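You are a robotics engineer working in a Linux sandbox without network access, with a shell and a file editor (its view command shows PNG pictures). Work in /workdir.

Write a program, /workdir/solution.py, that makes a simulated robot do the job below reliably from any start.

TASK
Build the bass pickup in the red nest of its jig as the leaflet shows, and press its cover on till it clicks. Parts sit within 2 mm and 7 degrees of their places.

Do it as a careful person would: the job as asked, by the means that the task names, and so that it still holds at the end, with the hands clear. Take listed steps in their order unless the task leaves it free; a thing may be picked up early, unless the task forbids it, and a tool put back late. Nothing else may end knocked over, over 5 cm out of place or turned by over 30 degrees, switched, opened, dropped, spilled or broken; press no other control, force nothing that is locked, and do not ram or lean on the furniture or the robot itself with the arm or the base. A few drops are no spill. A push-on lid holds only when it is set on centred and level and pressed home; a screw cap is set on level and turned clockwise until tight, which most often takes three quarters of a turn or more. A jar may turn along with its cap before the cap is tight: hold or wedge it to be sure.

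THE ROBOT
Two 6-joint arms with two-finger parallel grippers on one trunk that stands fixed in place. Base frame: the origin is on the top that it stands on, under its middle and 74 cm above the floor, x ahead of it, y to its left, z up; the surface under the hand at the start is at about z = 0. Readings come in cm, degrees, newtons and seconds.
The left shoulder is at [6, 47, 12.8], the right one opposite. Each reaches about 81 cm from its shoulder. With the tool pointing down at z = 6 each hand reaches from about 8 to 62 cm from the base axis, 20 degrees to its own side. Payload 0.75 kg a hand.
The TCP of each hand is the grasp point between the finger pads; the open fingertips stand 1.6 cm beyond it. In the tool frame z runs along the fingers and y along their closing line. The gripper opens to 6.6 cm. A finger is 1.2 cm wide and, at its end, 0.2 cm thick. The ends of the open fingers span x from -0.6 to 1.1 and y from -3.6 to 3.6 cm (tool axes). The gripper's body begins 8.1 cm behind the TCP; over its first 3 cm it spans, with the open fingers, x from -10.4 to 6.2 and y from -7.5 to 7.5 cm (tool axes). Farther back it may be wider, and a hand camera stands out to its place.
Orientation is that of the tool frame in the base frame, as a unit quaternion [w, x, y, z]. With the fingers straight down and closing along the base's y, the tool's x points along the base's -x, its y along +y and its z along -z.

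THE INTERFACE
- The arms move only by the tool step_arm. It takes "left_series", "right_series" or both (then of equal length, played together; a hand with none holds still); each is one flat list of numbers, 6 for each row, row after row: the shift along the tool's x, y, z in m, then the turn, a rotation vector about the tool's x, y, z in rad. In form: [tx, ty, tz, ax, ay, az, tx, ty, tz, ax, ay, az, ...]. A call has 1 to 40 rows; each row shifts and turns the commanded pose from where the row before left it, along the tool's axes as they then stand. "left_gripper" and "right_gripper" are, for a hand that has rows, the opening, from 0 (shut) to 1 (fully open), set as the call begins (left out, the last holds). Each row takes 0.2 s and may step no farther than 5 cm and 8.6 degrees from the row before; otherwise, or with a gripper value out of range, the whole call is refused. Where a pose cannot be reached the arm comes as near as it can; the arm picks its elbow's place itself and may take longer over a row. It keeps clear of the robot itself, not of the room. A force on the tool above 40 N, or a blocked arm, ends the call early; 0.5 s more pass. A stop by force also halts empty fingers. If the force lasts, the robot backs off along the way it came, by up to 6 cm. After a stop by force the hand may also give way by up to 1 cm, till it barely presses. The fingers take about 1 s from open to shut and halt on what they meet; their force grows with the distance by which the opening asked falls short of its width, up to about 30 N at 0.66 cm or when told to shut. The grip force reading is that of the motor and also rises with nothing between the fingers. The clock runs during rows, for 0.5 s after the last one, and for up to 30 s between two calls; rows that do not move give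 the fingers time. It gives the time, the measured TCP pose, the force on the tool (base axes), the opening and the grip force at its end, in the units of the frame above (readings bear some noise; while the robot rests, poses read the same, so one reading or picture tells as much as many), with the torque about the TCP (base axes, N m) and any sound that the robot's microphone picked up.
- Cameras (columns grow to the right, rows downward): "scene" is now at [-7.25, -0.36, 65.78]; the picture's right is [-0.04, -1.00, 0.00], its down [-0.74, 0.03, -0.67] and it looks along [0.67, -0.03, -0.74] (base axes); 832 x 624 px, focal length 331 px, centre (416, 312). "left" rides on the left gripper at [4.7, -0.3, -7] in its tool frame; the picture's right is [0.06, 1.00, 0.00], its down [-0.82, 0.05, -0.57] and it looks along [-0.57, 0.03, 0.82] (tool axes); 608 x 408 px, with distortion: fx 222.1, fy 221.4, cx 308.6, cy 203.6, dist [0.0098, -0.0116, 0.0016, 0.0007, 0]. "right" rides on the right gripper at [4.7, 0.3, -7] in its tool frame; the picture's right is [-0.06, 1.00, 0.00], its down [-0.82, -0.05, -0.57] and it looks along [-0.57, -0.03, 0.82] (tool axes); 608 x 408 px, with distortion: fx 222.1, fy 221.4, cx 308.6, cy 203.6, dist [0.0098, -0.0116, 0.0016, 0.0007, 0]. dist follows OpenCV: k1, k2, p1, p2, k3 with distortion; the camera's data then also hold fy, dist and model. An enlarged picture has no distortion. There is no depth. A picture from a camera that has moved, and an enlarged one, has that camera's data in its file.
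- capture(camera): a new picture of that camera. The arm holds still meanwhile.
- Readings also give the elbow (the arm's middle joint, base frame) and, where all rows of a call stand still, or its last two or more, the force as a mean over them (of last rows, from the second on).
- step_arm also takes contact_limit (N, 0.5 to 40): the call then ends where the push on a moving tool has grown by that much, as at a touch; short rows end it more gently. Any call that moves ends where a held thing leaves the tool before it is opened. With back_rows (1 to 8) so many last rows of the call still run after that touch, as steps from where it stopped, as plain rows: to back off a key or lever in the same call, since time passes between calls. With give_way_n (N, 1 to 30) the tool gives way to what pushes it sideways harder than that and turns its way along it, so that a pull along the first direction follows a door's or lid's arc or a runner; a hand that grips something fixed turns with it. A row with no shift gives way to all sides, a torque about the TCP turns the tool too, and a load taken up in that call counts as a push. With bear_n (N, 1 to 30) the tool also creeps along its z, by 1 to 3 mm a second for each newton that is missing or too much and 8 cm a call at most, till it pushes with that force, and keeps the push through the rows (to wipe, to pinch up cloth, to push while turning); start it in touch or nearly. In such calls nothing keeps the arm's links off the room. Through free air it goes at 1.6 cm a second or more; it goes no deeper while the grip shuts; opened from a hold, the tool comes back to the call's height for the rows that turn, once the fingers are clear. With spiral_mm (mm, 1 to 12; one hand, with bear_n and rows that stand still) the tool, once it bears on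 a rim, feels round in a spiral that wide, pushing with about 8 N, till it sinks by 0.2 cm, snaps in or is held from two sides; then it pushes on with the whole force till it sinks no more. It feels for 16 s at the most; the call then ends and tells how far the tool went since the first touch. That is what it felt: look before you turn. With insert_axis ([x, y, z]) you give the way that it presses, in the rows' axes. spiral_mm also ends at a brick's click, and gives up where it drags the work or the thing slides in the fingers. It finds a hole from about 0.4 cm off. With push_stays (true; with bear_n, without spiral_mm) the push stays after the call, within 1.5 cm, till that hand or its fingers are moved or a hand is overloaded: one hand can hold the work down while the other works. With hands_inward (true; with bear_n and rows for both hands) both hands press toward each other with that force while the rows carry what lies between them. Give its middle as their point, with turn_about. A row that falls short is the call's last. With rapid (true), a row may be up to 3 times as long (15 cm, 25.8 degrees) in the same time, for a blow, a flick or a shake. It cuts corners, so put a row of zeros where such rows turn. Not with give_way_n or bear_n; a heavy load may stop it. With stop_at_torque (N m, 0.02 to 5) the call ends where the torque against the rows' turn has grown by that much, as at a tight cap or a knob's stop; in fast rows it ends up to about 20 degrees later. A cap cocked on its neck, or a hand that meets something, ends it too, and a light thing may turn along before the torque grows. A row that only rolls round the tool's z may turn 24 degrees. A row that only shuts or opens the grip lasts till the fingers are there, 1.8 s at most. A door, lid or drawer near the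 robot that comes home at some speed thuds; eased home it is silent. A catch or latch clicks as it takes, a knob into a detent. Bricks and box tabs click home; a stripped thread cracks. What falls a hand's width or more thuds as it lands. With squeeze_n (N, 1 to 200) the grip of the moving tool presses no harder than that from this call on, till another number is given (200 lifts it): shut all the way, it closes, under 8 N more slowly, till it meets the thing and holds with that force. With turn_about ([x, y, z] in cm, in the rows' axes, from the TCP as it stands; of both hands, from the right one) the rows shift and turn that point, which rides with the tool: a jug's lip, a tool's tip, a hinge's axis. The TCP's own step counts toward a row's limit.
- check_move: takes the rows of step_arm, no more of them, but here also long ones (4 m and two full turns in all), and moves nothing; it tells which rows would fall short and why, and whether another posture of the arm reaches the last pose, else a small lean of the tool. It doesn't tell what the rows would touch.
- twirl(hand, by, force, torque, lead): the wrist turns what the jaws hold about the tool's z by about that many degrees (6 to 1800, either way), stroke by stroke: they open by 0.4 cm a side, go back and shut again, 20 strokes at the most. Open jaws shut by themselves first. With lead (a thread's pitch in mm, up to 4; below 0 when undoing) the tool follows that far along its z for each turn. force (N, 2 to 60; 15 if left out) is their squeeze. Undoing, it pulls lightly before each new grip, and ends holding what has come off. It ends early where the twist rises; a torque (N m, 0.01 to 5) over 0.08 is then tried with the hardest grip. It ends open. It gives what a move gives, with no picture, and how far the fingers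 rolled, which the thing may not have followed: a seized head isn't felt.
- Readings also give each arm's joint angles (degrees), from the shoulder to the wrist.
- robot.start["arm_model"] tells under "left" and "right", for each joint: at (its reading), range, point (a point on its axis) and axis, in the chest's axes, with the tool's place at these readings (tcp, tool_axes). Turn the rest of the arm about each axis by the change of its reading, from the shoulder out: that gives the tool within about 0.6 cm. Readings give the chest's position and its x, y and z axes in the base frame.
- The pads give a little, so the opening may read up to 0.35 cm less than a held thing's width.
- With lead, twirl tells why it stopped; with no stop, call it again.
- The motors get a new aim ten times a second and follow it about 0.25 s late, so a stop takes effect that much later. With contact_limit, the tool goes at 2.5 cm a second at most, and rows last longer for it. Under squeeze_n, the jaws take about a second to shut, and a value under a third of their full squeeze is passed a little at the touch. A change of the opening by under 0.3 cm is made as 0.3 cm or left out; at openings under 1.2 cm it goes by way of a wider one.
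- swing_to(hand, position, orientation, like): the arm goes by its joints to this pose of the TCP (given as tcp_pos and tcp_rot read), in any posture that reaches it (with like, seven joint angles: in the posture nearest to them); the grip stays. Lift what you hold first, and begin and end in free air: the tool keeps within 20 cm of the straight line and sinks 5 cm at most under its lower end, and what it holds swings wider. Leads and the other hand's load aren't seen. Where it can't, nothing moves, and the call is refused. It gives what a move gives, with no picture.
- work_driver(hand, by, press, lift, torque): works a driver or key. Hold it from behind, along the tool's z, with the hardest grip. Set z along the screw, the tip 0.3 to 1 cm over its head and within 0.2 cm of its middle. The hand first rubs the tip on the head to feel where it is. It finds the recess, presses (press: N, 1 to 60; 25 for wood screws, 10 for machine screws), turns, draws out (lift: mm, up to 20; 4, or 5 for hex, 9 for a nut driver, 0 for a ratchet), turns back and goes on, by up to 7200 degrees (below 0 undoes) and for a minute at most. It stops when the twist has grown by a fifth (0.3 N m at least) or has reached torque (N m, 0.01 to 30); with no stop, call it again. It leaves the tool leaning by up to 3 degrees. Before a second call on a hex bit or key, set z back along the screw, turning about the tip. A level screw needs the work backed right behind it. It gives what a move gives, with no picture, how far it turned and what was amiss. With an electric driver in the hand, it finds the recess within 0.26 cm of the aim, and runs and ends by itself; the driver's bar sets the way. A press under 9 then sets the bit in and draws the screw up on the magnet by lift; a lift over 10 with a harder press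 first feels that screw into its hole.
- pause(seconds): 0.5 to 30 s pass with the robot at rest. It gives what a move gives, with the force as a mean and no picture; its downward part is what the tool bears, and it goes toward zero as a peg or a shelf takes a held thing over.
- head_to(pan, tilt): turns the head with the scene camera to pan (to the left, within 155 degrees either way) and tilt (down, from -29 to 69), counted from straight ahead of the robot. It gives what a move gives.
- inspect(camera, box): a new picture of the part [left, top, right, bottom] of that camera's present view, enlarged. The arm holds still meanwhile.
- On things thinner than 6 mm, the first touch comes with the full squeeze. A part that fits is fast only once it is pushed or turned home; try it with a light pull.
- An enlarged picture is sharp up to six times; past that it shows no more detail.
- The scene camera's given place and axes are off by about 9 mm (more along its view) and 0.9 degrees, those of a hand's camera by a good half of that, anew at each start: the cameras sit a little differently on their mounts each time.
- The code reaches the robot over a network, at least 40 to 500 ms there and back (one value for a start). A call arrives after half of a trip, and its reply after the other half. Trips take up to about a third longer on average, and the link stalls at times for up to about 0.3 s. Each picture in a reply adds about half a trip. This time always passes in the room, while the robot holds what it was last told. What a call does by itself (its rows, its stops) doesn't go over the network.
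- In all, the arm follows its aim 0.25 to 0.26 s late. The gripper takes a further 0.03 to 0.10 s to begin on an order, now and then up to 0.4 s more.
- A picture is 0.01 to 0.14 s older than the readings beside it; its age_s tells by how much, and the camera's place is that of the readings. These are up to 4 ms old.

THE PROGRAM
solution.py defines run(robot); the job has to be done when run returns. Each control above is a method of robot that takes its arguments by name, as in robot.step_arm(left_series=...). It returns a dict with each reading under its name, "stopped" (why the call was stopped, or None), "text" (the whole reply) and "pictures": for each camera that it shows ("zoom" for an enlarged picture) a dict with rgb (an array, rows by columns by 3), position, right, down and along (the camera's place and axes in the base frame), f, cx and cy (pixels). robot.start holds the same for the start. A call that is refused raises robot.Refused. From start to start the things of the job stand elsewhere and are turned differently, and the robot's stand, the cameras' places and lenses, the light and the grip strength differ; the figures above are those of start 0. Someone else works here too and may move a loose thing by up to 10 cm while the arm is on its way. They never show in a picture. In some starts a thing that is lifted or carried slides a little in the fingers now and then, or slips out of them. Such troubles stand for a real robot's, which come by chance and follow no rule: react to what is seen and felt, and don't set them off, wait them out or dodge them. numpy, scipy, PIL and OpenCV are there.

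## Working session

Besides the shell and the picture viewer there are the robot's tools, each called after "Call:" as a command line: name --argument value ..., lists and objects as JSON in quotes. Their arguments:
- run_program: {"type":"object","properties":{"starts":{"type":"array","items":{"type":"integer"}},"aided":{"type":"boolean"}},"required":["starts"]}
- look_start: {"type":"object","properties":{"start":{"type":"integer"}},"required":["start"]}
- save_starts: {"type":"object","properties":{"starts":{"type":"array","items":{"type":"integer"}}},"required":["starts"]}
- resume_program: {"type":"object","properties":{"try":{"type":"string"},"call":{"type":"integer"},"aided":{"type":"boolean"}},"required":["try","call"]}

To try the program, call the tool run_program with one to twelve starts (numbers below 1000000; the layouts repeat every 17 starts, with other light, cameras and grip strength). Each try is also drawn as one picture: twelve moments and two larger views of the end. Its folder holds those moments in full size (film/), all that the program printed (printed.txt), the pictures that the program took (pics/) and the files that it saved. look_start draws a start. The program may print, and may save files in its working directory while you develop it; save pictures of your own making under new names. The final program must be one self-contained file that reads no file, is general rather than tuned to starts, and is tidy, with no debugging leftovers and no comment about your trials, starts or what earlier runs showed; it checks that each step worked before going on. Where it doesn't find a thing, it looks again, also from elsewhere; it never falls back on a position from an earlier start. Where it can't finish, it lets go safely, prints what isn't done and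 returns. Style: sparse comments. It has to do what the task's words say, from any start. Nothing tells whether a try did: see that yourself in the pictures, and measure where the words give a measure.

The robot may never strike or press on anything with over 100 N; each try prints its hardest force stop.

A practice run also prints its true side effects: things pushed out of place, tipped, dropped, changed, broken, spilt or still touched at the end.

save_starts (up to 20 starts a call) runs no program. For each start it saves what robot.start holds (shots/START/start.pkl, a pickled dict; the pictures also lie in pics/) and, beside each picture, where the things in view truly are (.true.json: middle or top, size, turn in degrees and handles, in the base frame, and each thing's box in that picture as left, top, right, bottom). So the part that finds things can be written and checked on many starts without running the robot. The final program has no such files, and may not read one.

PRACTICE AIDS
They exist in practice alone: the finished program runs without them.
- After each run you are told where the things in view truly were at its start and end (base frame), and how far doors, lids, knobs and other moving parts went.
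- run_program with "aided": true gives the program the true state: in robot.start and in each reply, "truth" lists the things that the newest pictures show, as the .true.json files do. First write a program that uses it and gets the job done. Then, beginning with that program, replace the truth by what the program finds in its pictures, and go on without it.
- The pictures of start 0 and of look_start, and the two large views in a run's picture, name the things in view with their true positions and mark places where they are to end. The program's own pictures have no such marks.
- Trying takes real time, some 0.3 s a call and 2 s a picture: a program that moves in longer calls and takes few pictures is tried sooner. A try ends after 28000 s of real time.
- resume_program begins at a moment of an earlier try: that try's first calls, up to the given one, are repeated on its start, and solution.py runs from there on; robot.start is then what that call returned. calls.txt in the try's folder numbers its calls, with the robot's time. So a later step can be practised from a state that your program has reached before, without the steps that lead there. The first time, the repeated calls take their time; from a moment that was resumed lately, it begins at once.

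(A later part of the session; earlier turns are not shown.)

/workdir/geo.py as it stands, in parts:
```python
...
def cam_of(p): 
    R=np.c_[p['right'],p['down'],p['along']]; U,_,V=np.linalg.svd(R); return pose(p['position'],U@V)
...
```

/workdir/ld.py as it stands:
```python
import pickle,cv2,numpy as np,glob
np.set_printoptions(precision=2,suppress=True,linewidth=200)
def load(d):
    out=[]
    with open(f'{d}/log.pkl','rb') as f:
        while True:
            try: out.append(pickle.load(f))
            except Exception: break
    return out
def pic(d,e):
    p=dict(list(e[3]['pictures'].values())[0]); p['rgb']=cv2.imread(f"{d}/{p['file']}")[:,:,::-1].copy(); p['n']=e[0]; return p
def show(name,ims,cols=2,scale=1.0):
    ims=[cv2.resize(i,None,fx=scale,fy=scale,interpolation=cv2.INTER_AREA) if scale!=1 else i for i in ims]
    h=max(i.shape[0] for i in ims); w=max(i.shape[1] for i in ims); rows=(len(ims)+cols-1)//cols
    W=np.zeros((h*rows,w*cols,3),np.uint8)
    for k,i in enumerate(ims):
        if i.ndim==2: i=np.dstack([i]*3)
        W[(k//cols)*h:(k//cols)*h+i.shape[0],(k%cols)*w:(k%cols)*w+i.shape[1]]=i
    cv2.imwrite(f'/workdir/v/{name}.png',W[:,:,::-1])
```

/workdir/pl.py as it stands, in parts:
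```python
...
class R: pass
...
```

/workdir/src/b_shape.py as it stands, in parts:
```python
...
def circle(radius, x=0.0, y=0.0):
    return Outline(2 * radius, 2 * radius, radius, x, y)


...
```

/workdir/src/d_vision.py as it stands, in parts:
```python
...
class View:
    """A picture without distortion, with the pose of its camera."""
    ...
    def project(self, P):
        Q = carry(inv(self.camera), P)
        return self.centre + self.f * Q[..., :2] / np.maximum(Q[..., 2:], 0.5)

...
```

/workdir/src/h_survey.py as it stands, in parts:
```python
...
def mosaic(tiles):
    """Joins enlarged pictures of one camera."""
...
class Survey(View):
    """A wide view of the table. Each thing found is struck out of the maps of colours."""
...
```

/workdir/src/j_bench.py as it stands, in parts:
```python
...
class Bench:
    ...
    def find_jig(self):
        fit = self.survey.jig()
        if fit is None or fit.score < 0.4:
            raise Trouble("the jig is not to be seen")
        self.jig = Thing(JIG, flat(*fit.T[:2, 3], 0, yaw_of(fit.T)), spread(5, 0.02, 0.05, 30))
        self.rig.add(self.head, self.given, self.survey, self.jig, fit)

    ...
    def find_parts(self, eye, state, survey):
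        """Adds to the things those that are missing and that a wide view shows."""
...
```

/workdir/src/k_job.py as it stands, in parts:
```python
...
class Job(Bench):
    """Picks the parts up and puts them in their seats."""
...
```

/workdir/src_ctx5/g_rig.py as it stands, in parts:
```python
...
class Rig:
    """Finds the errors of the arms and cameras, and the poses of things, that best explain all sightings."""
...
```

```bash
cd /workdir && grep -n "MOVE\|RELAY\|TROUBLE\|found pole\|short\|at grasp\|gripped\|CHECK\|rumm" runs/018_start1/trace.txt | cut -d: -f2- | cut -c1-210 | tail -75
```

```text
  94  at grasp [ 0.65  0.13 -0.    0.31 -0.06 -0.09]
  95  gripped 1.13 19.70 [ 0.58  0.15 -0.01  0.35 -0.1  -0.12]
 122 CHECK magnet True 0.95 0.08 0.96 0.04 TRUE bar magnet [0.11, 0.03, 0.09] tilt 0
 122 MOVE spacer right 0.20 [14.3 -9.6 -0. ] [31.8 -1.9] G [0.  0.4 0.  0. ] 1.50
 131  at grasp [ 0.63  0.41 -0.18 -0.55  0.08  0.35]
 132  gripped 0.41 16.00 [ 1.35  0.73  0.22 -0.5  -0.06  0.28]
 147 CHECK spacer True 0.91 0.01 0.92 0.04 TRUE maple spacer [0.27, -0.07, 0.05] tilt 0
 147 MOVE spacer right 0.73 [ 36.3 -26.1   0.2] [35.7 -1.9] G [0.  0.4 0.  0. ] 1.50
 156  at grasp [ 0.23 -0.22 -0.22 -0.7   1.13 -0.27]
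 157  gripped 0.41 14.20 [ 0.36  0.84  0.17 -0.45  1.09 -0.2 ]
 172 CHECK spacer True 0.87 0.38 0.92 -0.24 TRUE maple spacer [0.24, -0.09, 0.03] tilt 0
 172 MOVE coil left 1.00 [33.7 26.  -0. ] [34.9 -1.9] G [ 0.   0.6 -8.   0. ] 3.30
 186  at grasp [ 0.26 -0.72  0.81  0.58  0.42  0.04]
 187  gripped 2.26 21.60 [ 0.83 -0.59  0.77  0.55  0.24 -0.02]
 207 CHECK coil True 0.87 0.23 0.87 0.01 TRUE wound coil [0.39, -0.13, 0.03] tilt 0
 207 MOVE coil right 6.04 [8.  0.6 0. ] [32.3 -1.9] G [ -2.7   1.1 -24.9   0. ] 3.30
 219  at grasp [-0.97  0.14 -0.53 -0.35  0.34  0.05]
 220  gripped 2.20 21.50 [-1.51  0.58  0.   -0.21  0.52  0.12]
 236 CHECK coil True 0.87 0.21 0.89 0.02 TRUE wound coil [0.3, -0.07, 0.02] tilt 0
 236 MOVE pole piece right 1.33 [ 23.2 -10.5  -0. ] [34.9 -4.8] G [0.  1.2 0.  0. ] 1.95
 246  at grasp [-0.05  0.3   0.56 -0.74  0.32  0.11]
 247  gripped 0.84 18.70 [ 0.5   0.39  0.75 -0.73  0.18  0.15]
 266 CHECK pole piece True 0.83 0.01 0.84 0.05 TRUE pole piece [0.34, -0.14, 0.07] tilt 0
 266 MOVE pole piece right 1.34 [ 25.  -15.2   1.4] [34.8 -2.9] G [0.  1.2 0.  0. ] 1.95
 268 MOVE pole piece right 1.39 [ 47.7 -21.4   0. ] [34.8 -2.9] G [0.  1.2 0.  0. ] 1.95
 277  at grasp [ 0.26 -0.31 -0.5  -0.5   0.78  0.13]
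 278  gripped 0.84 22.40 [ 0.6  -0.09 -0.1  -0.46  0.72  0.13]
 291 CHECK pole piece True 0.81 0.03 0.84 0.07 TRUE pole piece [0.3, -0.07, 0.07] tilt 0
 291 MOVE pole piece right 1.67 [22.   4.3  0. ] [34.8 -0.9] G [0.  1.2 0.  0. ] 1.95
 302  at grasp [-0.35  0.49  0.19  0.06  0.14 -0.06]
 303  gripped 0.84 22.40 [ 0.11  0.7   0.36  0.15 -0.06 -0.07]
 317 CHECK pole piece True 0.82 0.02 0.83 0.06 TRUE pole piece [0.34, -0.16, 0.03] tilt 0
 317 MOVE pole piece left 1.67 [14.8 -0.4  0. ] [34.9  1. ] G [0.  1.2 0.  0. ] 1.95
 331  at grasp [ 0.01  0.02  0.61  0.4  -0.22  0.11]
 332  gripped 0.84 17.90 [-0.24 -0.27  1.13  0.4  -0.1   0.03]
 352 CHECK pole piece True 0.88 0.07 0.88 0.01 TRUE pole piece [0.37, -0.16, 0.07] tilt 0
 352 MOVE pole piece right 1.33 [ 29.3 -34.4  -0. ] [32.4 -4.8] G [0.  1.2 0.  0. ] 1.95
 362  at grasp [-0.47 -0.69 -0.21  0.53 -0.62  0.01]
 363  gripped 0.81 22.90 [-0.56 -0.86 -0.3   0.67 -0.56  0.19]
 380 CHECK pole piece True 0.82 0.10 0.85 0.05 TRUE pole piece [0.32, -0.08, 0.03] tilt 0
 380 MOVE pole piece right 1.24 [ 15.9 -15.6   0. ] [32.4 -2.8] G [0.  1.2 0.  0. ] 1.95
 391  at grasp [ 0.37  0.7   0.07 -1.    0.32  0.07]
 392  gripped 0.81 20.60 [ 0.18  0.8   0.47 -0.96  0.32  0.08]
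 408 CHECK pole piece True 0.82 0.19 0.82 0.02 TRUE pole piece [0.3, -0.05, 0.05] tilt 0
 408 MOVE pole piece right 1.36 [ 24.9 -15.7   0.6] [32.4 -0.9] G [0.  1.2 0.  0. ] 1.95
 419  at grasp [ 0.1   0.26  0.   -0.57  0.15 -0.14]
 420  gripped 0.00 4.20 [ 0.52  1.39  0.39 -0.41  0.06 -0.18]
 422 TROUBLE the pole piece is not in the fingers
 430 found pole piece 1 of 2 [45.  -3.2  0.   0.7]
 435 found pole piece 1 of 1 [61.6 14.6  0.5  0.6]
 435 MOVE pole piece right 1.79 [45.  -3.2  0. ] [32.4 -0.9] G [ 0.   1.2 -8.   0. ] 1.95
 444  at grasp [ 0.39 -0.14  0.03 -0.06  0.13 -0.02]
 445  gripped 0.81 19.30 [-0.27  0.31  2.05  0.08  0.39  0.02]
 463 CHECK pole piece True 0.80 0.13 0.81 0.03 TRUE pole piece [0.3, -0.05, 0.03] tilt 0
 463 RELAY pole piece left 21.58 [61.7 14.7  0.5] [ 18. -12.] G [-0.1  1.6 54.7  0. ] 1.95
 465 short [-0.97 -3.65 -0.96  0.86  0.67  0.15]
 465 TROUBLE the arm fell short
 475 found pole piece 0 of 1
 475 RELAY pole piece left 20.35 [61.7 14.7  0.5] [ 18. -12.] G [-0.1  1.6 54.7  0. ] 1.95
 477 TROUBLE the pole piece is not where it was
 486 found pole piece 0 of 1
 491 found pole piece 0 of 1
 491 rummage pole piece 0.68 0.68 [55.61  0.64  0.82] TRUE leaflet [9.62, -1.49, 12.45] tilt 0
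 491 MOVE pole piece right 17.68 [55.6  0.6  0.8] [32.4  0.9] G [  0.1   1.4 -34.8   0. ] 1.95
 493 TROUBLE the pole piece is not where it was
 501 found pole piece 0 of 1
 506 found pole piece 0 of 1
 506 rummage pole piece 1.00 1.00 [ 21.58 -14.2    0.56] TRUE pole piece [8.82, 0.18, 0.71] tilt 0
 506 RELAY pole piece right 5.05 [ 21.6 -14.2   0.6] [ 43.5 -24. ] G [-0.1  1.6 54.7  0. ] 1.30
 508 TROUBLE the pole piece is not where it was
 516 found pole piece 0 of 1
 521 found pole piece 0 of 1
 521 rummage pole piece 0.70 0.70 [55.48  2.04  1.15] TRUE leaflet [9.96, -2.79, 12.1] tilt 0
 521 MOVE pole piece right 16.16 [55.5  2.   1.1] [32.4  0.9] G [  0.1   1.4 -34.8   0. ] 1.95
 522 TROUBLE stopped in row 20 (right hand): the force on the tool passed its limit at 40 N (the readings are from after the stop); the commanded pose is now the measured one
```

```bash
cd /workdir && cat src/h_survey.py
```

```text
# ---------------------------------------------------------------- the survey of the table

TABLE_X, TABLE_Y = (1.0, 68.0), (-48.0, 54.0)
LEAFLET_LEAN, CLUTTER_HEIGHT = 20 * DEG, 7.2
ON_SIDE, ON_FLANK = about_y(90 * DEG), rot([90 * DEG, 0, 0])


def lies(shape, spot, view):
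    """The poses in which a shape may lie at a level spot, the upright one first."""
    x, y, _ = carry(inv(spot), view.camera[:3, 3])
    fallen = {SPACER: [ON_FLANK], MAGNET: [ON_FLANK],
              POLE: [about_z(np.arctan2(y, x) + turn * DEG) @ ON_SIDE for turn in range(-75, 90, 30)]}
    return [spot @ pose(UP * (np.abs(R) @ shape.size)[2] / 2 - R[:, 2] * shape.size[2] / 2, R)
            for R in [np.eye(3), *fallen.get(shape, [])]]


def mosaic(tiles):
    """Joins enlarged pictures of one camera."""
    f = np.mean([t["f"] for t in tiles])
    low = np.min([np.array([-t["cx"], -t["cy"]]) * f / t["f"] for t in tiles], 0)
    high = np.max([(np.array(t["rgb"].shape[1::-1]) - [t["cx"], t["cy"]]) * f / t["f"] for t in tiles], 0)
    size = tuple((high - low).astype(int))
    total = np.zeros((*size[::-1], 4), np.float32)
    for t in tiles:
        k = f / t["f"]
        place = np.c_[k * np.eye(2), (k - 1) / 2 - low - k * np.array([t["cx"], t["cy"]])]
        rows, columns = (np.minimum(np.arange(n), np.arange(n)[::-1]) for n in t["rgb"].shape[:2])
        layer = np.dstack([t["rgb"], np.ones(t["rgb"].shape[:2])]) * np.minimum.outer(rows, columns)[..., None]
        total += cv2.warpAffine(layer.astype(np.float32), place, size)
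    return {"rgb": (total[..., :3] / np.maximum(total[..., 3:], 1e-3)).astype(np.uint8), "f": f,
            "cx": -low[0], "cy": -low[1]}


def disc(radius):
    return cv2.getStructuringElement(cv2.MORPH_ELLIPSE, (2 * int(radius) + 1,) * 2)


def peaks(score, least, apart, most):
    score = score.copy()
    for _ in range(most):
        cell = np.unravel_index(score.argmax(), score.shape)
        if score[cell] < least:
            return
        yield cell, score[cell]
        cv2.circle(score, (int(cell[1]), int(cell[0])), int(apart), -1, -1)


class Survey(View):
    """A wide view of the table. Each thing found is struck out of the maps of colours."""

    def __init__(self, picture, camera, hulls=()):
        super().__init__(picture, camera)
        self.free = ~self.blot(hulls, 8)
        self.scale = self.f / norm(camera[:3, 3] - self.on_level(self.size / 2, 0))
        light = np.log(self.light - 32)
        warmth, level = light[..., 0] - light[..., 2], light.mean(2)
        middle = self.on_table((8, 48), (-30, 40))
        warmth -= np.median(warmth[middle])
        level -= np.median(level[middle])
        wood = ((np.abs(warmth) < 0.15) & (np.abs(level) < 0.3) & self.free).astype(np.float32)
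        window = (int(14 * self.scale),) * 2
        warmth, level = (m - cv2.blur(m * wood, window) / (cv2.blur(wood, window) + 0.02) for m in (warmth, level))
        self.level = level
        self.grey = ramp(-warmth, 0.1, 0.22)
        self.pale = ramp(level, 0.18, 0.36)
        self.red = (warmth > 0.4) & (light[..., 1] - light[..., 2] < 0.45 * (light[..., 0] - light[..., 1]))
        self.marked = (np.abs(warmth) > 0.2) | (level > 0.33)
        self.open = np.ones(self.free.shape, bool)
        self.paper = np.zeros(self.free.shape, bool)

    def on_table(self, xs, ys):
        """The pixels that show a rectangle of the table."""
        uv = np.stack(np.meshgrid(*(np.arange(n, dtype=np.float32) for n in self.size)), -1)
        x, y, _ = np.moveaxis(self.on_level(uv, 0), -1, 0)
        return (x > xs[0]) & (x < xs[1]) & (y > ys[0]) & (y < ys[1]) & (self.ray(uv)[..., 2] < 0) & self.free

    def strike(self, shape, T):
        hulls = [carry(T, P) for P in shape.hull()]
        self.open &= ~self.blot(hulls, 2)
        self.marked &= ~self.blot(hulls, int(0.5 * self.scale))

    def strike_big(self):
        """Strikes out what is too large to be a part: the leaflets and the robot."""
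        table = self.on_table(TABLE_X, TABLE_Y)
        border = ~cv2.erode(table.astype(np.uint8), disc(3), borderValue=0).astype(bool)
        solid = cv2.morphologyEx(((self.grey > 0.5) & self.open & table).astype(np.uint8), cv2.MORPH_OPEN, disc(self.scale))
        for contour in cv2.findContours(solid, cv2.RETR_EXTERNAL, cv2.CHAIN_APPROX_SIMPLE)[0]:
            region = cv2.fillConvexPoly(np.zeros_like(solid), cv2.convexHull(contour), 1)
            if region.sum() > (8 if border[region > 0].any() else 200) * self.scale ** 2:
                region = cv2.dilate(region, disc(4)) > 0
                self.open &= ~region
                if np.median(self.level[region]) > 0:
                    self.paper |= region
        self.open &= ~border
        self.marked &= ~self.paper

    def strike_long(self):
        """Strikes out pale wood that is too long to be a spacer."""
        pale = cv2.morphologyEx(((self.pale > 0.5) & self.open).astype(np.uint8), cv2.MORPH_OPEN, disc(2))
        for contour in cv2.findContours(pale, cv2.RETR_EXTERNAL, cv2.CHAIN_APPROX_SIMPLE)[0]:
            sides = cv2.minAreaRect(self.on_level(contour[:, 0], 1.0)[:, :2].astype(np.float32))[1]
            if max(sides) > 13:
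                region = cv2.drawContours(np.zeros_like(pale), [contour], 0, 1, -1)
                self.open &= cv2.dilate(region, disc(0.3 * self.scale)) == 0

    def from_above(self, image, z, cell):
        x, y = np.meshgrid(np.arange(*TABLE_X, cell), np.arange(*TABLE_Y, cell), indexing="ij")
        uv = self.project(np.dstack([x, y, np.full(x.shape, z)]))
        return self.sample((image * self.open).astype(np.float32), uv) * self.shows(uv)

    def patches(self, shape, colour, most):
        """Level poses at which a patch of the colour has the shape's plan."""
        cell = float(np.clip(shape.size[1] / 8, 0.125, 0.3))
        above = self.from_above(colour, 0.75 * shape.solids[0][1], cell)
        axis = np.arange(-(count := int(norm(shape.size[:2]) / 2 / cell) + 6), count + 1) * cell
        grid = np.stack(np.meshgrid(axis, axis, indexing="ij"), -1)
        yaws, scores = np.arange(0, np.pi, 5 * DEG), []
        for yaw in yaws:
            d = np.min([outline.distance(grid @ about_z(yaw)[:2, :2]) for outline, _ in shape.solids], 0)
            inside, ring = d < 0, (d > 0.2) & (d < 0.8)
            scores.append(cv2.filter2D(above, -1, inside / inside.sum() - ring / ring.sum()))
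        best = np.argmax(scores, 0)
        return [(flat(TABLE_X[0] + i * cell, TABLE_Y[0] + j * cell, 0, yaws[best[i, j]]), score)
                for (i, j), score in peaks(np.max(scores, 0), 0.3, 0.4 * shape.size[0] / cell, most)]

    def jig(self):
        red = cv2.morphologyEx(self.red.astype(np.uint8), cv2.MORPH_OPEN, disc(1))
        red = cv2.dilate(red, disc(1.5 * self.scale))
        fits = []
        for contour in cv2.findContours(red, cv2.RETR_EXTERNAL, cv2.CHAIN_APPROX_SIMPLE)[0]:
            corners = self.on_level(contour[:, 0], NEST_FLOOR)[:, :2].astype(np.float32)
            (x, y), sides, angle = cv2.minAreaRect(corners)
            if 11 < max(sides) < 17 and 7 < min(sides) < 12:
                guess = flat(x, y, 0, (angle + 90 * (sides[0] < sides[1])) * DEG)
                fits.append(locate(self, [(JIG, HERE)], guess, spread(0.5, 1.0, 1.0, 3)))
        return max(fits, key=lambda fit: fit.score, default=None)

    def parts(self, shape, count, others, least):
        """The best matches of a shape, count at the most."""
        found = []
        if shape is SPACER:
            self.strike_long()
        for guess, colour in self.patches(shape, self.pale if shape in (COVER, SPACER) else self.grey, 4 * count):
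            if sum(rank > 1.1 for rank, _ in found) >= count and colour < 0.6:
                break
            near = neighbours(others, guess, shape.size[0] / 2 + 2)
            fits = [locate(self, [(shape, HERE)], T, spread(0.3, 0.2, 0.5, 3), near, 3) for T in lies(shape, guess, self)]
            fit = max(fits, key=lambda fit: fit.merit + 0.06 * (fit is fits[0]))
            if fit.score < 0.72 and colour > 0.6:
                leaning = locate(self, [(shape, HERE)], lifted(guess, 0.4), spread(0.4, 0.3, 6, 4), near, 3)
                fit = leaning if leaning.merit > fit.merit + 0.08 else fit
            if fit.score > least + 0.18 * (shape is SPACER):
                found.append((fit.score + 0.5 * colour, fit))
        fits = [fit for rank, fit in sorted(found, key=lambda item: -item[0])[:count] if rank > least + 0.4]
        for fit in fits:
            self.strike(shape, fit.T)
        return fits

    def known_edges(self, others):
        mask = np.zeros(self.free.shape, np.uint8)
        for k, (shape, T) in enumerate(others):
            i = visible(self, shape, T, neighbours(others[:k] + others[k + 1:], T, 7))
            for u, v in self.project(carry(T, shape.P[i])).astype(int).tolist():
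                cv2.circle(mask, (u, v), int(0.17 * self.scale), 1, -1)
        return mask > 0

    def rummage(self, shape, others, allowed):
        """The best match of a shape, lying anyhow, with the edges that the other things do not account for."""
        view = copy.copy(self)
        view.free, view.grains = self.on_table(TABLE_X, TABLE_Y) & ~self.known_edges(others), {}
        strength = ramp(np.linalg.norm(view.grain(1), axis=2), 0.25, 0.7)
        strength = cv2.GaussianBlur(strength, (0, 0), max(0.2 * shape.size[0], 0.5) * self.scale)
        pixels = [cell[::-1] for cell, _ in peaks(strength, 0.02, (0.25 * shape.size[0] + 1) * self.scale, 40)]
        found = []
        for uv in [uv for uv in pixels if allowed(self.on_level(uv, 1.0))][:7]:
            near = neighbours(others, pose(self.on_level(uv, 1.0)), shape.size[0] / 2 + 3)
            for yaw in [0] if shape is POLE else np.arange(9) * np.pi / 9:
                for T in lies(shape, flat(*self.on_level(uv, 1.0)[:2], 0, yaw), self):
                    for _ in range(2):
                        T = lifted(T, sunk_in(shape, T, near))
                        T[:3, 3] += self.on_level(uv, middle_of(shape, T)[2]) - middle_of(shape, T)
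                    fit = locate(view, [(shape, HERE)], T, spread(0.4 + 0.09 * shape.size[0], 0.5, 8, 9), near, 2)
                    if fit.score > 0.45 and fit.count > 0.55 * len(visible(self, shape, fit.T)) and sunk_in(shape, fit.T, near) < 0.3:
                        found.append((fit.score - shine_through(self, shape, fit.T, near) / 2, fit))
        evidence, fit = max(found, key=lambda item: item[0], default=(0, None))
        trace("rummage", shape.name, evidence, *([fit.score, fit.T[:3, 3], true_near(middle_of(shape, fit.T))] if fit else []))  #DEV
        return fit if evidence > 0.5 else None

    def pole_spots(self, others):
        """Specks of grey on the wood, and edges on the jig or the rack that are not theirs: pixel, floor, strength."""
        specks = cv2.GaussianBlur(self.from_above(self.grey * ramp(self.level, -0.7, -0.4), 1.5, 0.125), (0, 0), 2.4)
        specks -= 2 * cv2.GaussianBlur(specks, (0, 0), 10)
        for (i, j), strength in peaks(specks, 0.2, 9, 16):
            yield self.project([TABLE_X[0] + i * 0.125, TABLE_Y[0] + j * 0.125, 1.5]), 0.0, strength
        for shape, T in others:
            if shape in (JIG, RACK):
                strange = self.blot([carry(T, shape.hull()[0])]) & ~self.known_edges(neighbours(others, T, 9))
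                energy = cv2.GaussianBlur(np.linalg.norm(self.grain(1), axis=2) * strange, (0, 0), 0.5 * self.scale)
                for (v, u), strength in peaks(energy, 0.17, 1.5 * self.scale, 4):
                    yield np.array([u, v]), shape.solids[0][1], min(strength + 0.1, 0.45)

    def poles(self, count, others, least):
        found = []
        for uv, floor, strength in self.pole_spots(others):
            x, y, _ = self.on_level(uv, floor + (1.2 if floor else POLE_HEIGHT))
            near = neighbours(others, flat(x, y), 3)
            guesses = [flat(x, y, floor)]
            if not floor and any(shape is JIG for shape, _ in near):
                guesses.append(flat(*self.on_level(uv, PLATE_TOP + POLE_HEIGHT)[:2], PLATE_TOP))
            fits = [locate(self, [(POLE, HERE)], T, spread(0.45 if floor else 0.2, 0.06, 1, 1), near, 2) for T in guesses]
            if max(fit.score for fit in fits) < 0.62:
                guesses = lies(POLE, flat(*self.on_level(uv, floor + 0.8)[:2], floor), self)[1:]
                fits += [locate(self, [(POLE, HERE)], T, spread(0.3, 0.06, 1, 12), near, 3) for T in guesses]
            fits = [fit for fit in fits if supported(POLE, fit.T, near)]
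            if fits:
                fit = max(fits, key=lambda fit: fit.merit - 0.06 * (lean_of(fit.T) > 1))
                found.append((fit.merit + 2 * strength, fit))
        kept = []
        for rank, fit in sorted(found, key=lambda item: -item[0]):
            apart = all(norm(middle_of(POLE, fit.T) - middle_of(POLE, other.T)) > 1.2 for other in kept)
            if rank > 0.2 + 2.4 * least and apart and len(kept) < count:
                kept.append(fit)
                self.strike(POLE, fit.T)
        return kept

    def covers(self, mask, P):
        u = np.clip(self.project(P), 0, self.size - 1).astype(int)
        return mask[u[:, 1], u[:, 0]]

    def in_leaflet(self, P):
        behind = P * [1, 1, 0] - np.outer(P[:, 2], [np.tan(LEAFLET_LEAN), 0, 0]) + [0.7, 0, 0]
        behind[:, 0] = np.minimum(behind[:, 0], TABLE_X[1] - 2)
        return self.covers(self.paper, behind)

    def crowded(self, P):
        """Which points may lie in the leaflets, or in things that have no model."""
        low = (P[:, 2] < CLUTTER_HEIGHT) & self.covers(self.marked, P) & self.covers(self.marked, P * [1, 1, 0])
        return low | self.in_leaflet(P)


def middle_of(shape, T):
    return carry(T, UP * shape.size[2] / 2)


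def neighbours(placed, T, reach):
    return [(shape, U) for shape, U in placed if shape.distance(carry(inv(U), T[:3, 3])) < reach]


def foot_of(shape, T):
    return middle_of(shape, T) - UP * (np.abs(T[2, :3]) @ shape.size) / 2


def sunk_in(shape, T, others):
    """How deep the lower side of a thing at T lies in the table or in others; below zero if it is above them."""
    P = carry(T, np.vstack(shape.hull(0.4)))
    depths = [other.height_at(Q := carry(inv(U), P)) - Q[:, 2] for other, U in others]
    return np.percentile(np.max([-P[:, 2], *depths], 0), 85)


def supported(shape, T, others):
    """Whether a thing at T stands on the table or on one of the others, and in none of them."""
    middle, foot = middle_of(shape, T), foot_of(shape, T)
    room = [other.distance(carry(inv(U), [middle, foot])) for other, U in others]
    return all(a > 0.2 and b > -0.25 for a, b in room) and min([foot[2]] + [b for _, b in room]) < 0.25
```

```bash
cd /workdir && cat sv.py geo.py; grep -n "found\|rummage\|travel" runs/018_start1/trace.txt | head -24 | cut -c1-230; python3 - <<'E'
from ld import *
L=load('runs/018_start1')
for e in L:
    if e[1]=='note' and e[2]=='tiles': print(e[0],e[3]['side'],e[3]['camera'][:3,3],e[3]['lost'])
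E
```

```text
import geo,sys,time,json
from geo import *
RUNS=['004_start17','004_start1','004_start2','007_start4','004_start5','007_start8','007_start10','004_start16']
def tiles_of(r):
    d='runs/'+r; L=load(d); E=[e for e in L if e[1]=='inspect' and e[2]['camera']=='scene'][:6]
    s=int(r.split('start')[1])%17
    truth=json.load(open(sorted(glob.glob(f'shots/{s}/pics/*scene*.true.json'))[0]))['things']
    return [pic(d,e) for e in E],truth
if __name__=='__main__':
    if len(sys.argv)>1: geo.LOG=lambda *a:print('   ',*[np.round(x,2) if not isinstance(x,str) else x for x in a])
    for r in [RUNS[int(k)] for k in sys.argv[1:]] or RUNS:
        T,truth=tiles_of(r); t0=time.time(); S=Survey(mosaic(T),cam_of(T[0])); j=S.jig()
        S.camera=flat(*j.T[:2,3],0,yaw_of(j.T))@inv(j.T)@S.camera; J=flat(*j.T[:2,3],0,yaw_of(j.T))
        S.strike(JIG,J); S.strike_big(); placed=[(JIG,J)]; out=[]
        for shape,n in ((RACK,1),(BASE,1),(COVER,1),(COIL,2),(REST,1),(MAGNET,1),(SPACER,2)):
            for f in S.parts(shape,n,placed,0.5): placed.append((shape,f.T)); out.append((shape,f))
        t1=time.time()
        for f in S.poles(10,placed,0.5): placed.append((POLE,f.T)); out.append((POLE,f))
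        o=[]
        for s,f in out:
            c=[t for t in truth if s.name.split()[-1] in t['name']]
            e=min([norm(middle_of(s,f.T)[:2]-t['centre'][:2]) for t in c],default=0)
            o.append(f"{s.name[:3]} {f.score:.2f}"+(f" T{np.degrees(lean_of(f.T)):.0f}" if lean_of(f.T)>.04 else '')+(f" z{f.T[2,3]:.1f}" if f.T[2,3]>.6 else '')+(f" BAD{middle_of(s,f.T).round(0)}" if e>3 else ''))
        print(r,f'{t1-t0:.0f}+{time.time()-t1:.0f}s jig {j.score:.2f} n={len(out)}',' | '.join(o))
        im=S.rgb.copy(); im[S.paper]=im[S.paper]*0.7; im[S.marked,2]=255
        for s,U in placed: draw(S,[(s,HERE)],U,im=im,r=10)
        cv2.imwrite(f'v/sv_{r}.png',im[:,:,::-1])
import glob as _g
exec(''.join(open(f).read() for f in sorted(_g.glob('/workdir/src/[a-z]_*.py'))))
from ld import *
def cam_of(p): 
    R=np.c_[p['right'],p['down'],p['along']]; U,_,V=np.linalg.svd(R); return pose(p['position'],U@V)
def draw(view,pieces,T,others=(),up=1.0,im=None,col=(0,255,0),r=12):
    if im is None: im=cv2.resize(view.rgb,None,fx=up,fy=up,interpolation=cv2.INTER_CUBIC)
    P,_,_=in_sight(view,pieces,T,others)
    for u in (view.project(carry(T,P))+0.5)*up-0.5:
        cv2.circle(im,(int(round(u[0]*16)),int(round(u[1]*16))),r,col,-1,cv2.LINE_AA,4)
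    return im
19:  46 found rack 1 of 1 [ 27.6 -21.5   0.1   0.9]
20:  46 found base plate 1 of 1 [39.3  7.5  0.5  0.8]
21:  46 found cover 1 of 1 [ 45.6 -14.1   0.    0.8]
22:  46 found coil 2 of 2 [33.7 25.9 -0.1  0.9] [8.2 0.5 0.1 0.8]
23:  46 found rest 1 of 1 [25.1 14.5 -0.2  0.7]
24:  46 found magnet 1 of 1 [37.2 12.7 -0.1  0.9]
25:  46 found spacer 2 of 2 [14.3 -9.6 -0.1  0.9] [ 36.4 -26.1   0.2   0.9]
26:  46 found pole piece 7 of 8 [ 47.9 -21.4   0.    0.7] [22.2  4.2  0.   0.7] [ 29.6 -34.5   0.    0.6] [45.1 -3.2  0.   0.7] [ 23.4 -10.6  -0.    0.6] [ 16.1 -15.7   0.    0.6] [14.9 -0.5  0.   0.5]
27:  46  travel 0.63 3 21.78
28:  51 found pole piece 1 of 1 [ 25.3 -15.4   1.4   0.8]
30:  51  travel 0.63 3 20.10
44:  69  travel 0.63 3 6.30
55:  84  travel 0.63 3 6.30
61:  86  travel 0.63 3 6.30
71:  96  travel 0.63 3 6.30
91: 120  travel 0.63 3 6.30
98: 123  travel 0.63 3 22.05
109: 133  travel 0.63 3 6.30
119: 145  travel 0.63 3 6.30
126: 147  travel 0.63 3 6.32
136: 158  travel 0.63 3 6.30
146: 170  travel 0.63 3 6.30
153: 173  travel 0.63 3 21.71
164: 188  travel 0.63 3 6.30
51 left [17.81 13.11 28.55] ['pole piece']
435 right [34.97 -6.01 21.48] ['pole piece']
491 right [35.   -6.01 21.57] ['pole piece']
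506 right [34.83 -5.98 21.67] ['pole piece']
521 right [34.98 -5.71 21.5 ] ['pole piece']
```

```bash
cd /workdir && cat > q2.py <<'E'
from geo import *
d='runs/018_start1'; L=load(d)
ins=[e for e in L if e[1]=='inspect']
sc=[e for e in ins if e[2]['camera']=='scene']
T=[pic(d,e) for e in sc[:6]]; m=mosaic(T); S=View(m,cam_of(T[0]))
u=S.project(np.array([30.2,-13,1.0])).astype(int); a=m['rgb'][u[1]-110:u[1]+110,u[0]-140:u[0]+200]
ims=[cv2.resize(a,None,fx=2.2,fy=2.2,interpolation=cv2.INTER_CUBIC)]
for n in (51,435):
    T=[pic(d,e) for e in ins if n-4<=e[0]<n]; m=mosaic(T); print(m['rgb'].shape)
    ims.append(cv2.resize(m['rgb'],None,fx=.65,fy=.65,interpolation=cv2.INTER_AREA))
show('a',ims,2)
E
python3 q2.py
```

```text
(783, 1175, 3)
(783, 1175, 3)
```

View /workdir/v/a.png

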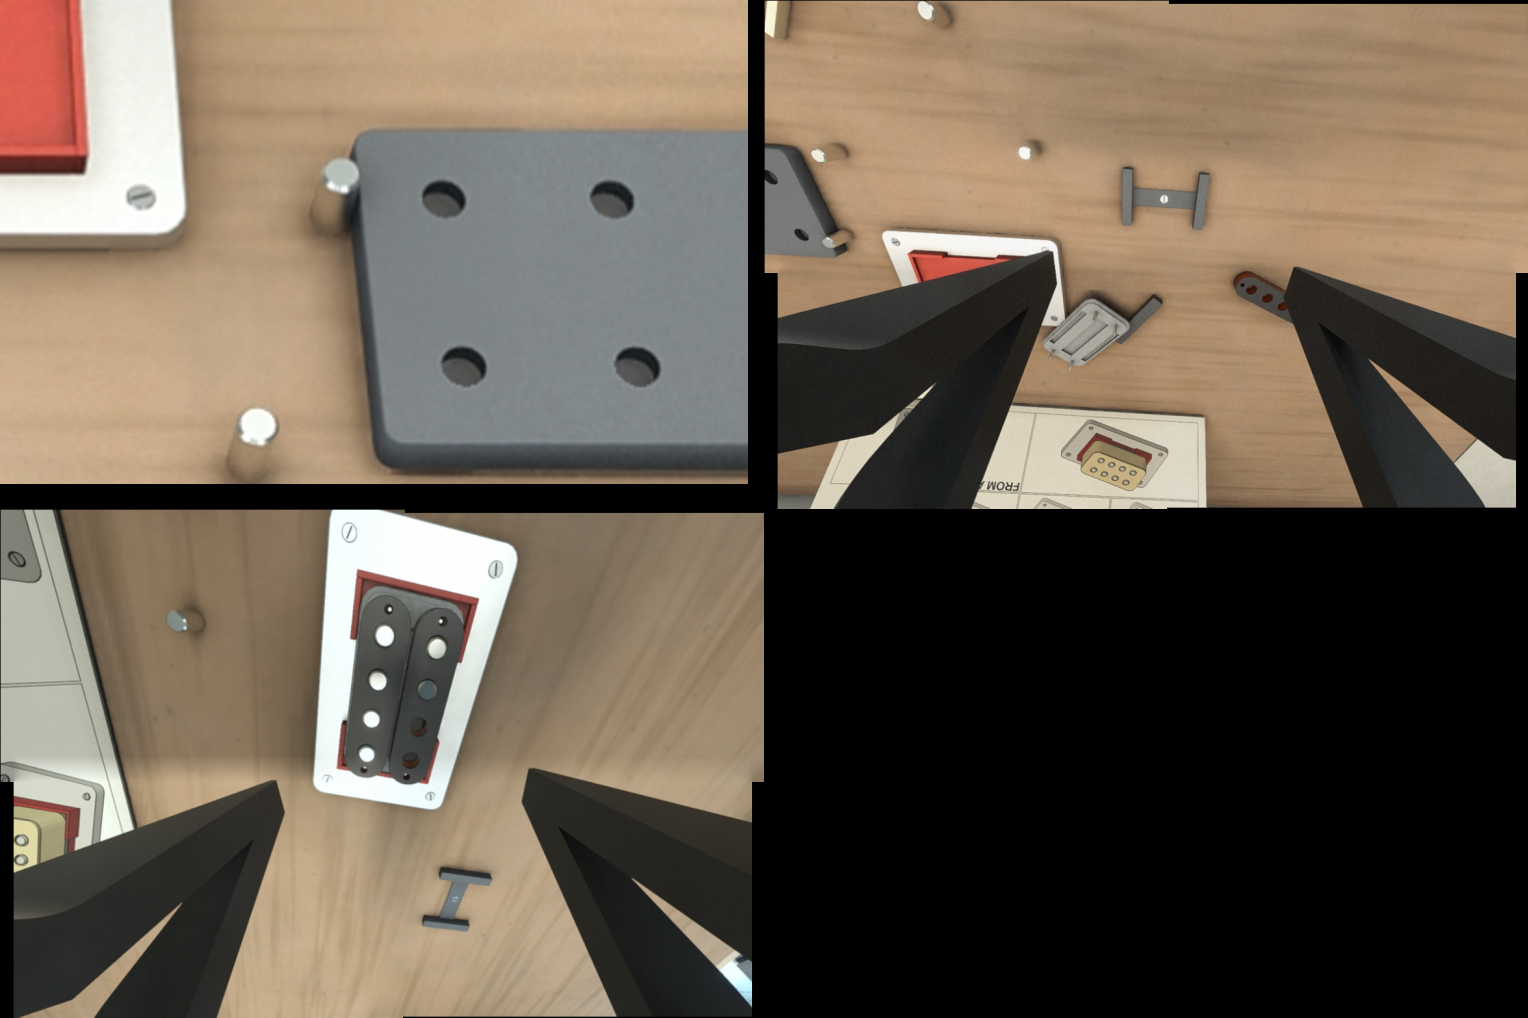

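```bash
cd /workdir && cat src/d_vision.py; sed -n 1,125p src/b_shape.py | grep -n "def \|class " 
```

```text
# ---------------------------------------------------------------- fitting models to pictures

class View:
    """A picture without distortion, with the pose of its camera."""

    def __init__(self, picture, camera):
        self.rgb = picture["rgb"]
        self.f = picture["f"]
        self.centre = np.array([picture["cx"], picture["cy"]]) - 0.5
        self.size = np.array(self.rgb.shape[1::-1])
        self.camera = camera
        self.light = cv2.GaussianBlur(self.rgb.astype(np.float32) + 40, (0, 0), 0.8)
        self.free = np.ones(self.rgb.shape[:2], bool)
        self.grains = {}

    def project(self, P):
        Q = carry(inv(self.camera), P)
        return self.centre + self.f * Q[..., :2] / np.maximum(Q[..., 2:], 0.5)

    def ray(self, uv):
        xy = (np.asarray(uv) - self.centre) / self.f
        return np.concatenate([xy, np.ones_like(xy[..., :1])], -1) @ self.camera[:3, :3].T

    def on_level(self, uv, z):
        d = self.ray(uv)
        return self.camera[:3, 3] + d * (z - self.camera[2, 3]) / d[..., 2:]

    def shows(self, uv, margin=3):
        inside = ((uv > margin) & (uv < self.size - 1 - margin)).all(-1)
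        u = np.clip(uv, 0, self.size - 1).astype(int)
        return inside & self.free[u[..., 1], u[..., 0]]

    def blot(self, hulls, grow=0):
        """The pixels that convex bodies cover, each given by its corner points."""
        mask = np.zeros(self.free.shape, np.uint8)
        for P in hulls:
            corners = cv2.convexHull(np.round(self.project(P)).astype(np.int32))
            cv2.fillConvexPoly(mask, corners, 1)
            if grow:
                cv2.polylines(mask, [corners], True, 1, 2 * grow)
        return mask > 0

    def sample(self, image, uv):
        uv = uv.astype(np.float32)
        return cv2.remap(image, uv[..., 0], uv[..., 1], cv2.INTER_LINEAR, borderMode=cv2.BORDER_REPLICATE)

    def grain(self, shrink):
        """Edge directions as doubled angles, at a coarser scale."""
        if shrink not in self.grains:
            small = cv2.resize(self.light, None, fx=1 / shrink, fy=1 / shrink, interpolation=cv2.INTER_AREA)
            free = cv2.resize(self.free.astype(np.float32), small.shape[1::-1], interpolation=cv2.INTER_AREA)
            self.grains[shrink] = edge_directions(np.log(small)) * (free > 0.99)[..., None]
        return self.grains[shrink]


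def edge_directions(light):
    gx, gy = cv2.Sobel(light, -1, 1, 0) / 8, cv2.Sobel(light, -1, 0, 1) / 8
    xx, yy, xy = (gx * gx).mean(2), (gy * gy).mean(2), (gx * gy).mean(2)
    return cv2.GaussianBlur(np.dstack([xx - yy, 2 * xy]) / (xx + yy + 0.03 ** 2)[..., None], (0, 0), 0.7)


def visible(view, shape, T, others=()):
    """Indices of the shape's edge samples that the view shows, with other (shape, pose) pairs in the way."""
    eye = carry(inv(T), view.camera[:3, 3])
    sight = eye - shape.P
    level = unit(sight * [1, 1, 0])
    keep = np.abs((shape.facing * level).sum(1)) < 0.088
    across = unit(np.cross(shape.along, sight))
    width = np.abs((shape.wall * across).sum(1)) * view.f / np.linalg.norm(sight, axis=1)
    # A wall that shows as a mere sliver gives one edge: its outer side.
    faces_eye = (np.cross(shape.along, UP) * sight).sum(1) > 0
    keep &= (width > 3) | np.where(faces_eye, shape.wall[:, 2] >= 0, shape.wall[:, 2] <= 0)
    keep &= np.abs((unit(sight) * shape.along).sum(1)) < 0.97
    i = np.flatnonzero(keep & view.shows(view.project(carry(T, shape.P))))
    i = i[~shape.hides(shape.P[i], eye)]
    for other, U in others:
        i = i[~other.hides(carry(inv(U) @ T, shape.P[i]), carry(inv(U), view.camera[:3, 3]))]
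    return i


def in_sight(view, pieces, T, others):
    """Points, directions and weights of the edge samples that show of a rigid group of (shape, pose) pieces."""
    placed = [(shape, T @ U) for shape, U in pieces]
    P, along, weight = [], [], []
    for k, (shape, U) in enumerate(pieces):
        i = visible(view, shape, T @ U, [*others, *placed[:k], *placed[k + 1:]])
        P.append(carry(U, shape.P[i]))
        along.append(shape.along[i] @ U[:3, :3].T)
        weight.append(shape.weight[i])
    return np.vstack(P), np.vstack(along), np.concatenate(weight)


def edge_pixels(view, T, P, along):
    uv = view.project(carry(T, P))
    t = unit(view.project(carry(T, P + 0.01 * along)) - uv)
    return uv, np.c_[-t[:, 1], t[:, 0]]


def pixel_motion(view, T, P, n):
    """How far the points' pixels move along n for a nudge of T."""
    P = carry(T, P)
    Q = carry(inv(view.camera), P)
    pull = np.c_[n, -(n * Q[:, :2]).sum(1) / Q[:, 2]] * (view.f / Q[:, 2:]) @ view.camera[:3, :3].T
    return np.c_[pull, np.cross(P - T[:3, 3], pull)]


def nearest_edges(view, uv, n, reach):
    """Offset along n to the best edge near each pixel, and how distinct that edge is (0 to 1)."""
    step = 0.5 if reach < 5 else 1.0
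    s = np.arange(-reach - 2 * step, reach + 2.1 * step, step)
    line = uv[:, None] + s[None, :, None] * n[:, None]
    aside = np.c_[n[:, 1], -n[:, 0]][:, None]
    profile = sum(view.sample(view.light, line + k * aside) for k in (-1.5, 0, 1.5)) / 3
    g = np.sqrt(((profile[:, 2:] - profile[:, :-2]) ** 2).mean(2)) / (2 * step)
    a, b, c = g[:, :-2], g[:, 1:-1], g[:, 2:]
    s = s[2:-2]
    contrast = b / profile[:, 2:-2].mean(2)
    distinct = contrast ** 2 / (contrast ** 2 + 0.018 ** 2) * ((b >= a) & (b > c))
    k = (distinct * contrast ** 0.3 * np.exp(-(s / reach) ** 2 * 1.5)).argmax(1)
    a, b, c, distinct = (m[np.arange(len(k)), k] for m in (a, b, c, distinct))
    offset = s[k] + step * np.clip(0.5 * (a - c) / np.minimum(a - 2 * b + c, -1e-9), -0.5, 0.5)
    return offset, distinct


class Fit:
    """A pose found in a picture. info and pull are what the picture alone tells of it (curvature and slope of its
    likelihood), score is the share of its edges that show, and surprise how far it lies from what was expected."""

    def __init__(self, T, count, score=0.0, info=np.zeros((6, 6)), pull=np.zeros(6), surprise=0.0):
        self.T, self.count, self.score, self.info, self.pull, self.surprise = T, count, score, info, pull, surprise
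        self.merit = score * min(1, count / 30) - 0.004 * surprise

    def softened(self, floor):
        """info and pull, if the fit as a whole may be off by an error of this covariance."""
        soften = np.linalg.inv(np.eye(6) + self.info @ floor)
        return soften @ self.info, soften @ self.pull


def refine(view, pieces, T, prior, doubt, others=(), reaches=(4, 3, 2, 2)):
    """Fits a rigid group of pieces to the picture's edges, from T on, held by a prior pose and its covariance."""
    hold = np.linalg.inv(doubt)
    for turn, reach in enumerate(reaches):
        if turn % 2 == 0:
            P, along, weight = in_sight(view, pieces, T, others)
        if len(P) < 12:
            return Fit(T, len(P))
        uv, n = edge_pixels(view, T, P, along)
        offset, distinct = nearest_edges(view, uv, n, reach)
        J = pixel_motion(view, T, P, n)
        # Neighbouring samples share their errors, so many tell little more than few.
        noise = (0.3 * reach) ** 2 * max(1.0, len(P) / 60)
        d, miss = np.zeros(6), gap(prior, T)
        for _ in range(4):
            w = weight * distinct / (1 + ((offset - J @ d) / (0.3 * reach)) ** 2) / noise
            info = (J * w[:, None]).T @ J
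            d = np.linalg.solve(info + hold, J.T @ (w * offset) + hold @ miss)
        T = nudge(T, d)
    left, miss = offset - J @ d, gap(prior, T)
    score = (weight * distinct * np.exp(-left ** 2)).sum() / weight.sum()
    return Fit(T, len(P), score, info, J.T @ (w * left), miss @ hold @ miss)


def variants(J, n, doubt, step, most=110):
    """Nudges that cover the ways in which a thing's outline may differ from the expected one, other than by a shift."""
    root = np.linalg.cholesky(doubt)
    bent = J @ root
    bent -= n @ np.linalg.lstsq(n, bent, rcond=None)[0]
    _, size, ways = np.linalg.svd(bent / np.sqrt(len(n)), full_matrices=False)
    while True:
        strides = step / np.maximum(size, 1e-6)
        grid = np.array(list(itertools.product(*(np.arange(-int(2.5 / s), int(2.5 / s) + 1) * s for s in strides))))
        grid = grid[np.linalg.norm(grid, axis=1) < 2.7]
        if len(grid) <= most:
            return grid @ ways @ root.T
        step *= 1.2


def locate(view, pieces, prior, doubt, others=(), tries=5):
    """Searches the range that the prior leaves open, then refines the best few matches."""
    P, along, weight = in_sight(view, pieces, prior, others)
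    if len(P) < 12:
        return Fit(prior, len(P))
    P, along, weight = (a[::len(P) // 200 + 1] for a in (P, along, weight))
    uv, n = edge_pixels(view, prior, P, along)
    shifts = np.vstack([pixel_motion(view, prior, P, np.tile(axis, (len(P), 1))).mean(0) for axis in np.eye(2)])
    wander = np.sqrt(np.linalg.eigvalsh(shifts @ doubt @ shifts.T)[-1])
    shrink = int(np.clip(round(min(np.ptp(uv, axis=0).max() / 45, wander / 4)), 1, 6))
    reach = int(np.clip(2.7 * wander / shrink, 3, 70))
    grain = cv2.copyMakeBorder(view.grain(shrink), *[reach + 1] * 4, cv2.BORDER_CONSTANT, value=0)
    across, down = cv2.split(grain)
    span = np.arange(-reach, reach + 1) ** 2
    far = (span[:, None] + span[None]) / reach ** 2
    hold, found = np.linalg.inv(doubt), []
    for d in variants(pixel_motion(view, prior, P, n), n, doubt, 1.3 * shrink):
        T = nudge(prior, d)
        moved, m = edge_pixels(view, T, P, along)
        moved += (uv - moved).mean(0)
        cells = np.clip(((moved + 0.5) / shrink).astype(int) + 1, 0, np.array(across.shape[::-1]) - len(far))
        total = np.zeros(far.shape, np.float32)
        for (u, v), (a, b), w in zip(cells.tolist(), m.tolist(), weight.tolist()):
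            window = np.s_[v:v + len(far), u:u + len(far)]
            total += across[window] * (w * (a * a - b * b)) + down[window] * (w * 2 * a * b)
        total = total / weight.sum() - 0.04 * far - 0.002 * d @ hold @ d
        for _ in range(2):
            v, u = np.unravel_index(total.argmax(), total.shape)
            found.append((total[v, u], T, moved + np.array([u - reach, v - reach]) * shrink))
            total[max(v - 2, 0):v + 3, max(u - 2, 0):u + 3] = -1
    fits = []
    for _, T, goal in sorted(found, key=lambda item: -item[0])[:tries]:
        for _ in range(3):
            uv, n = edge_pixels(view, T, P, along)
            J = pixel_motion(view, T, P, n) * 5 / shrink / np.sqrt(len(P))
            miss = ((goal - uv) * n).sum(1) * 5 / shrink / np.sqrt(len(P))
            T = nudge(T, np.linalg.solve(J.T @ J + hold, J.T @ miss + hold @ gap(prior, T)))
        wide = (2 + 2 * shrink, 2 + shrink, 3, 3, 2, 2)
        fits.append(refine(view, pieces, T, prior, doubt, others, wide))
    return max(fits, key=lambda fit: fit.merit)



def shine_through(view, shape, T, others):
    """The share of the edges that a thing at T would hide, and that show nevertheless."""
    shown, total = 0.0, 3.0
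    for k, (other, U) in enumerate(others):
        i = visible(view, other, U, others[:k] + others[k + 1:])
        i = i[shape.hides(carry(inv(T) @ U, other.P[i]), carry(inv(T), view.camera[:3, 3]))]
        if len(i):
            offset, distinct = nearest_edges(view, *edge_pixels(view, U, other.P[i], other.along[i]), 2)
            shown, total = shown + other.weight[i] @ (distinct * np.exp(-offset ** 2 / 2)), total + other.weight[i].sum()
    return shown / total
3:class Outline:
6:    def __init__(self, length, width, radius=0.0, x=0.0, y=0.0):
11:    def distance(self, xy):
15:    def corners(self, count):
20:    def samples(self, step):
41:def circle(radius, x=0.0, y=0.0):
45:class Shape:
49:    def __init__(self, name, length, width, height, step=0.2):
60:    def add(self, P, along, weight, wall=0.0, facing=0.0):
67:    def edge(self, outline, z, weight=1.0, wall=0.0, keep=None):
75:    def uprights(self, outline, z0, z1, weight=1.0):
81:    def fill(self, outline, z, margin=-0.025):
84:    def block(self, outline, z0, z1, rim=1.0, foot=1.0):
90:    def pocket(self, outline, z0, z1, rim=1.0, foot=1.0):
95:    def distance(self, P):
100:    def hull(self, step=1.0):
106:    def height_at(self, P):
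110:    def hides(self, P, eye):
```

```bash
cd /workdir && cat > q3.py <<'E'
from sv import *
geo.trace=lambda *a,**k:None
geo.note=lambda *a,**k:None
from pl import R
d='runs/018_start1'; L=load(d)
sc=[e for e in L if e[1]=='inspect' and e[2]['camera']=='scene']
ims=[]
for k in (0,len(sc)//6-1):
    T=[pic(d,e) for e in sc[6*k:6*k+6]]
    rb=R(); rb.start=pickle.load(open(f'shots/1/start.pkl','rb')); job=Job(rb); job.rig=Rig([job.head,*job.arms])
    job.given=cam_of(T[0]); job.survey=S=Survey(mosaic(T),job.given); job.find_jig(); job.find_parts(job.head,job.given,job.survey)
    im=S.rgb.copy(); im[S.paper]=im[S.paper]*[0.6,1,0.6]; im[S.marked,2]=255
    for x in (50,55,60,65):
        for y in range(-40,50,5):
            u=S.project(np.array([x,y,0.])).astype(int); cv2.circle(im,tuple(u.tolist()),3,(255,0,0),-1)
    ims.append(im[:im.shape[0]*2//3])
print([t for t in L[0][3]['truth'] if 'leaf' in t['name']])
show('a',ims,1,0.55)
E
python3 q3.py
```

```text
[]
```

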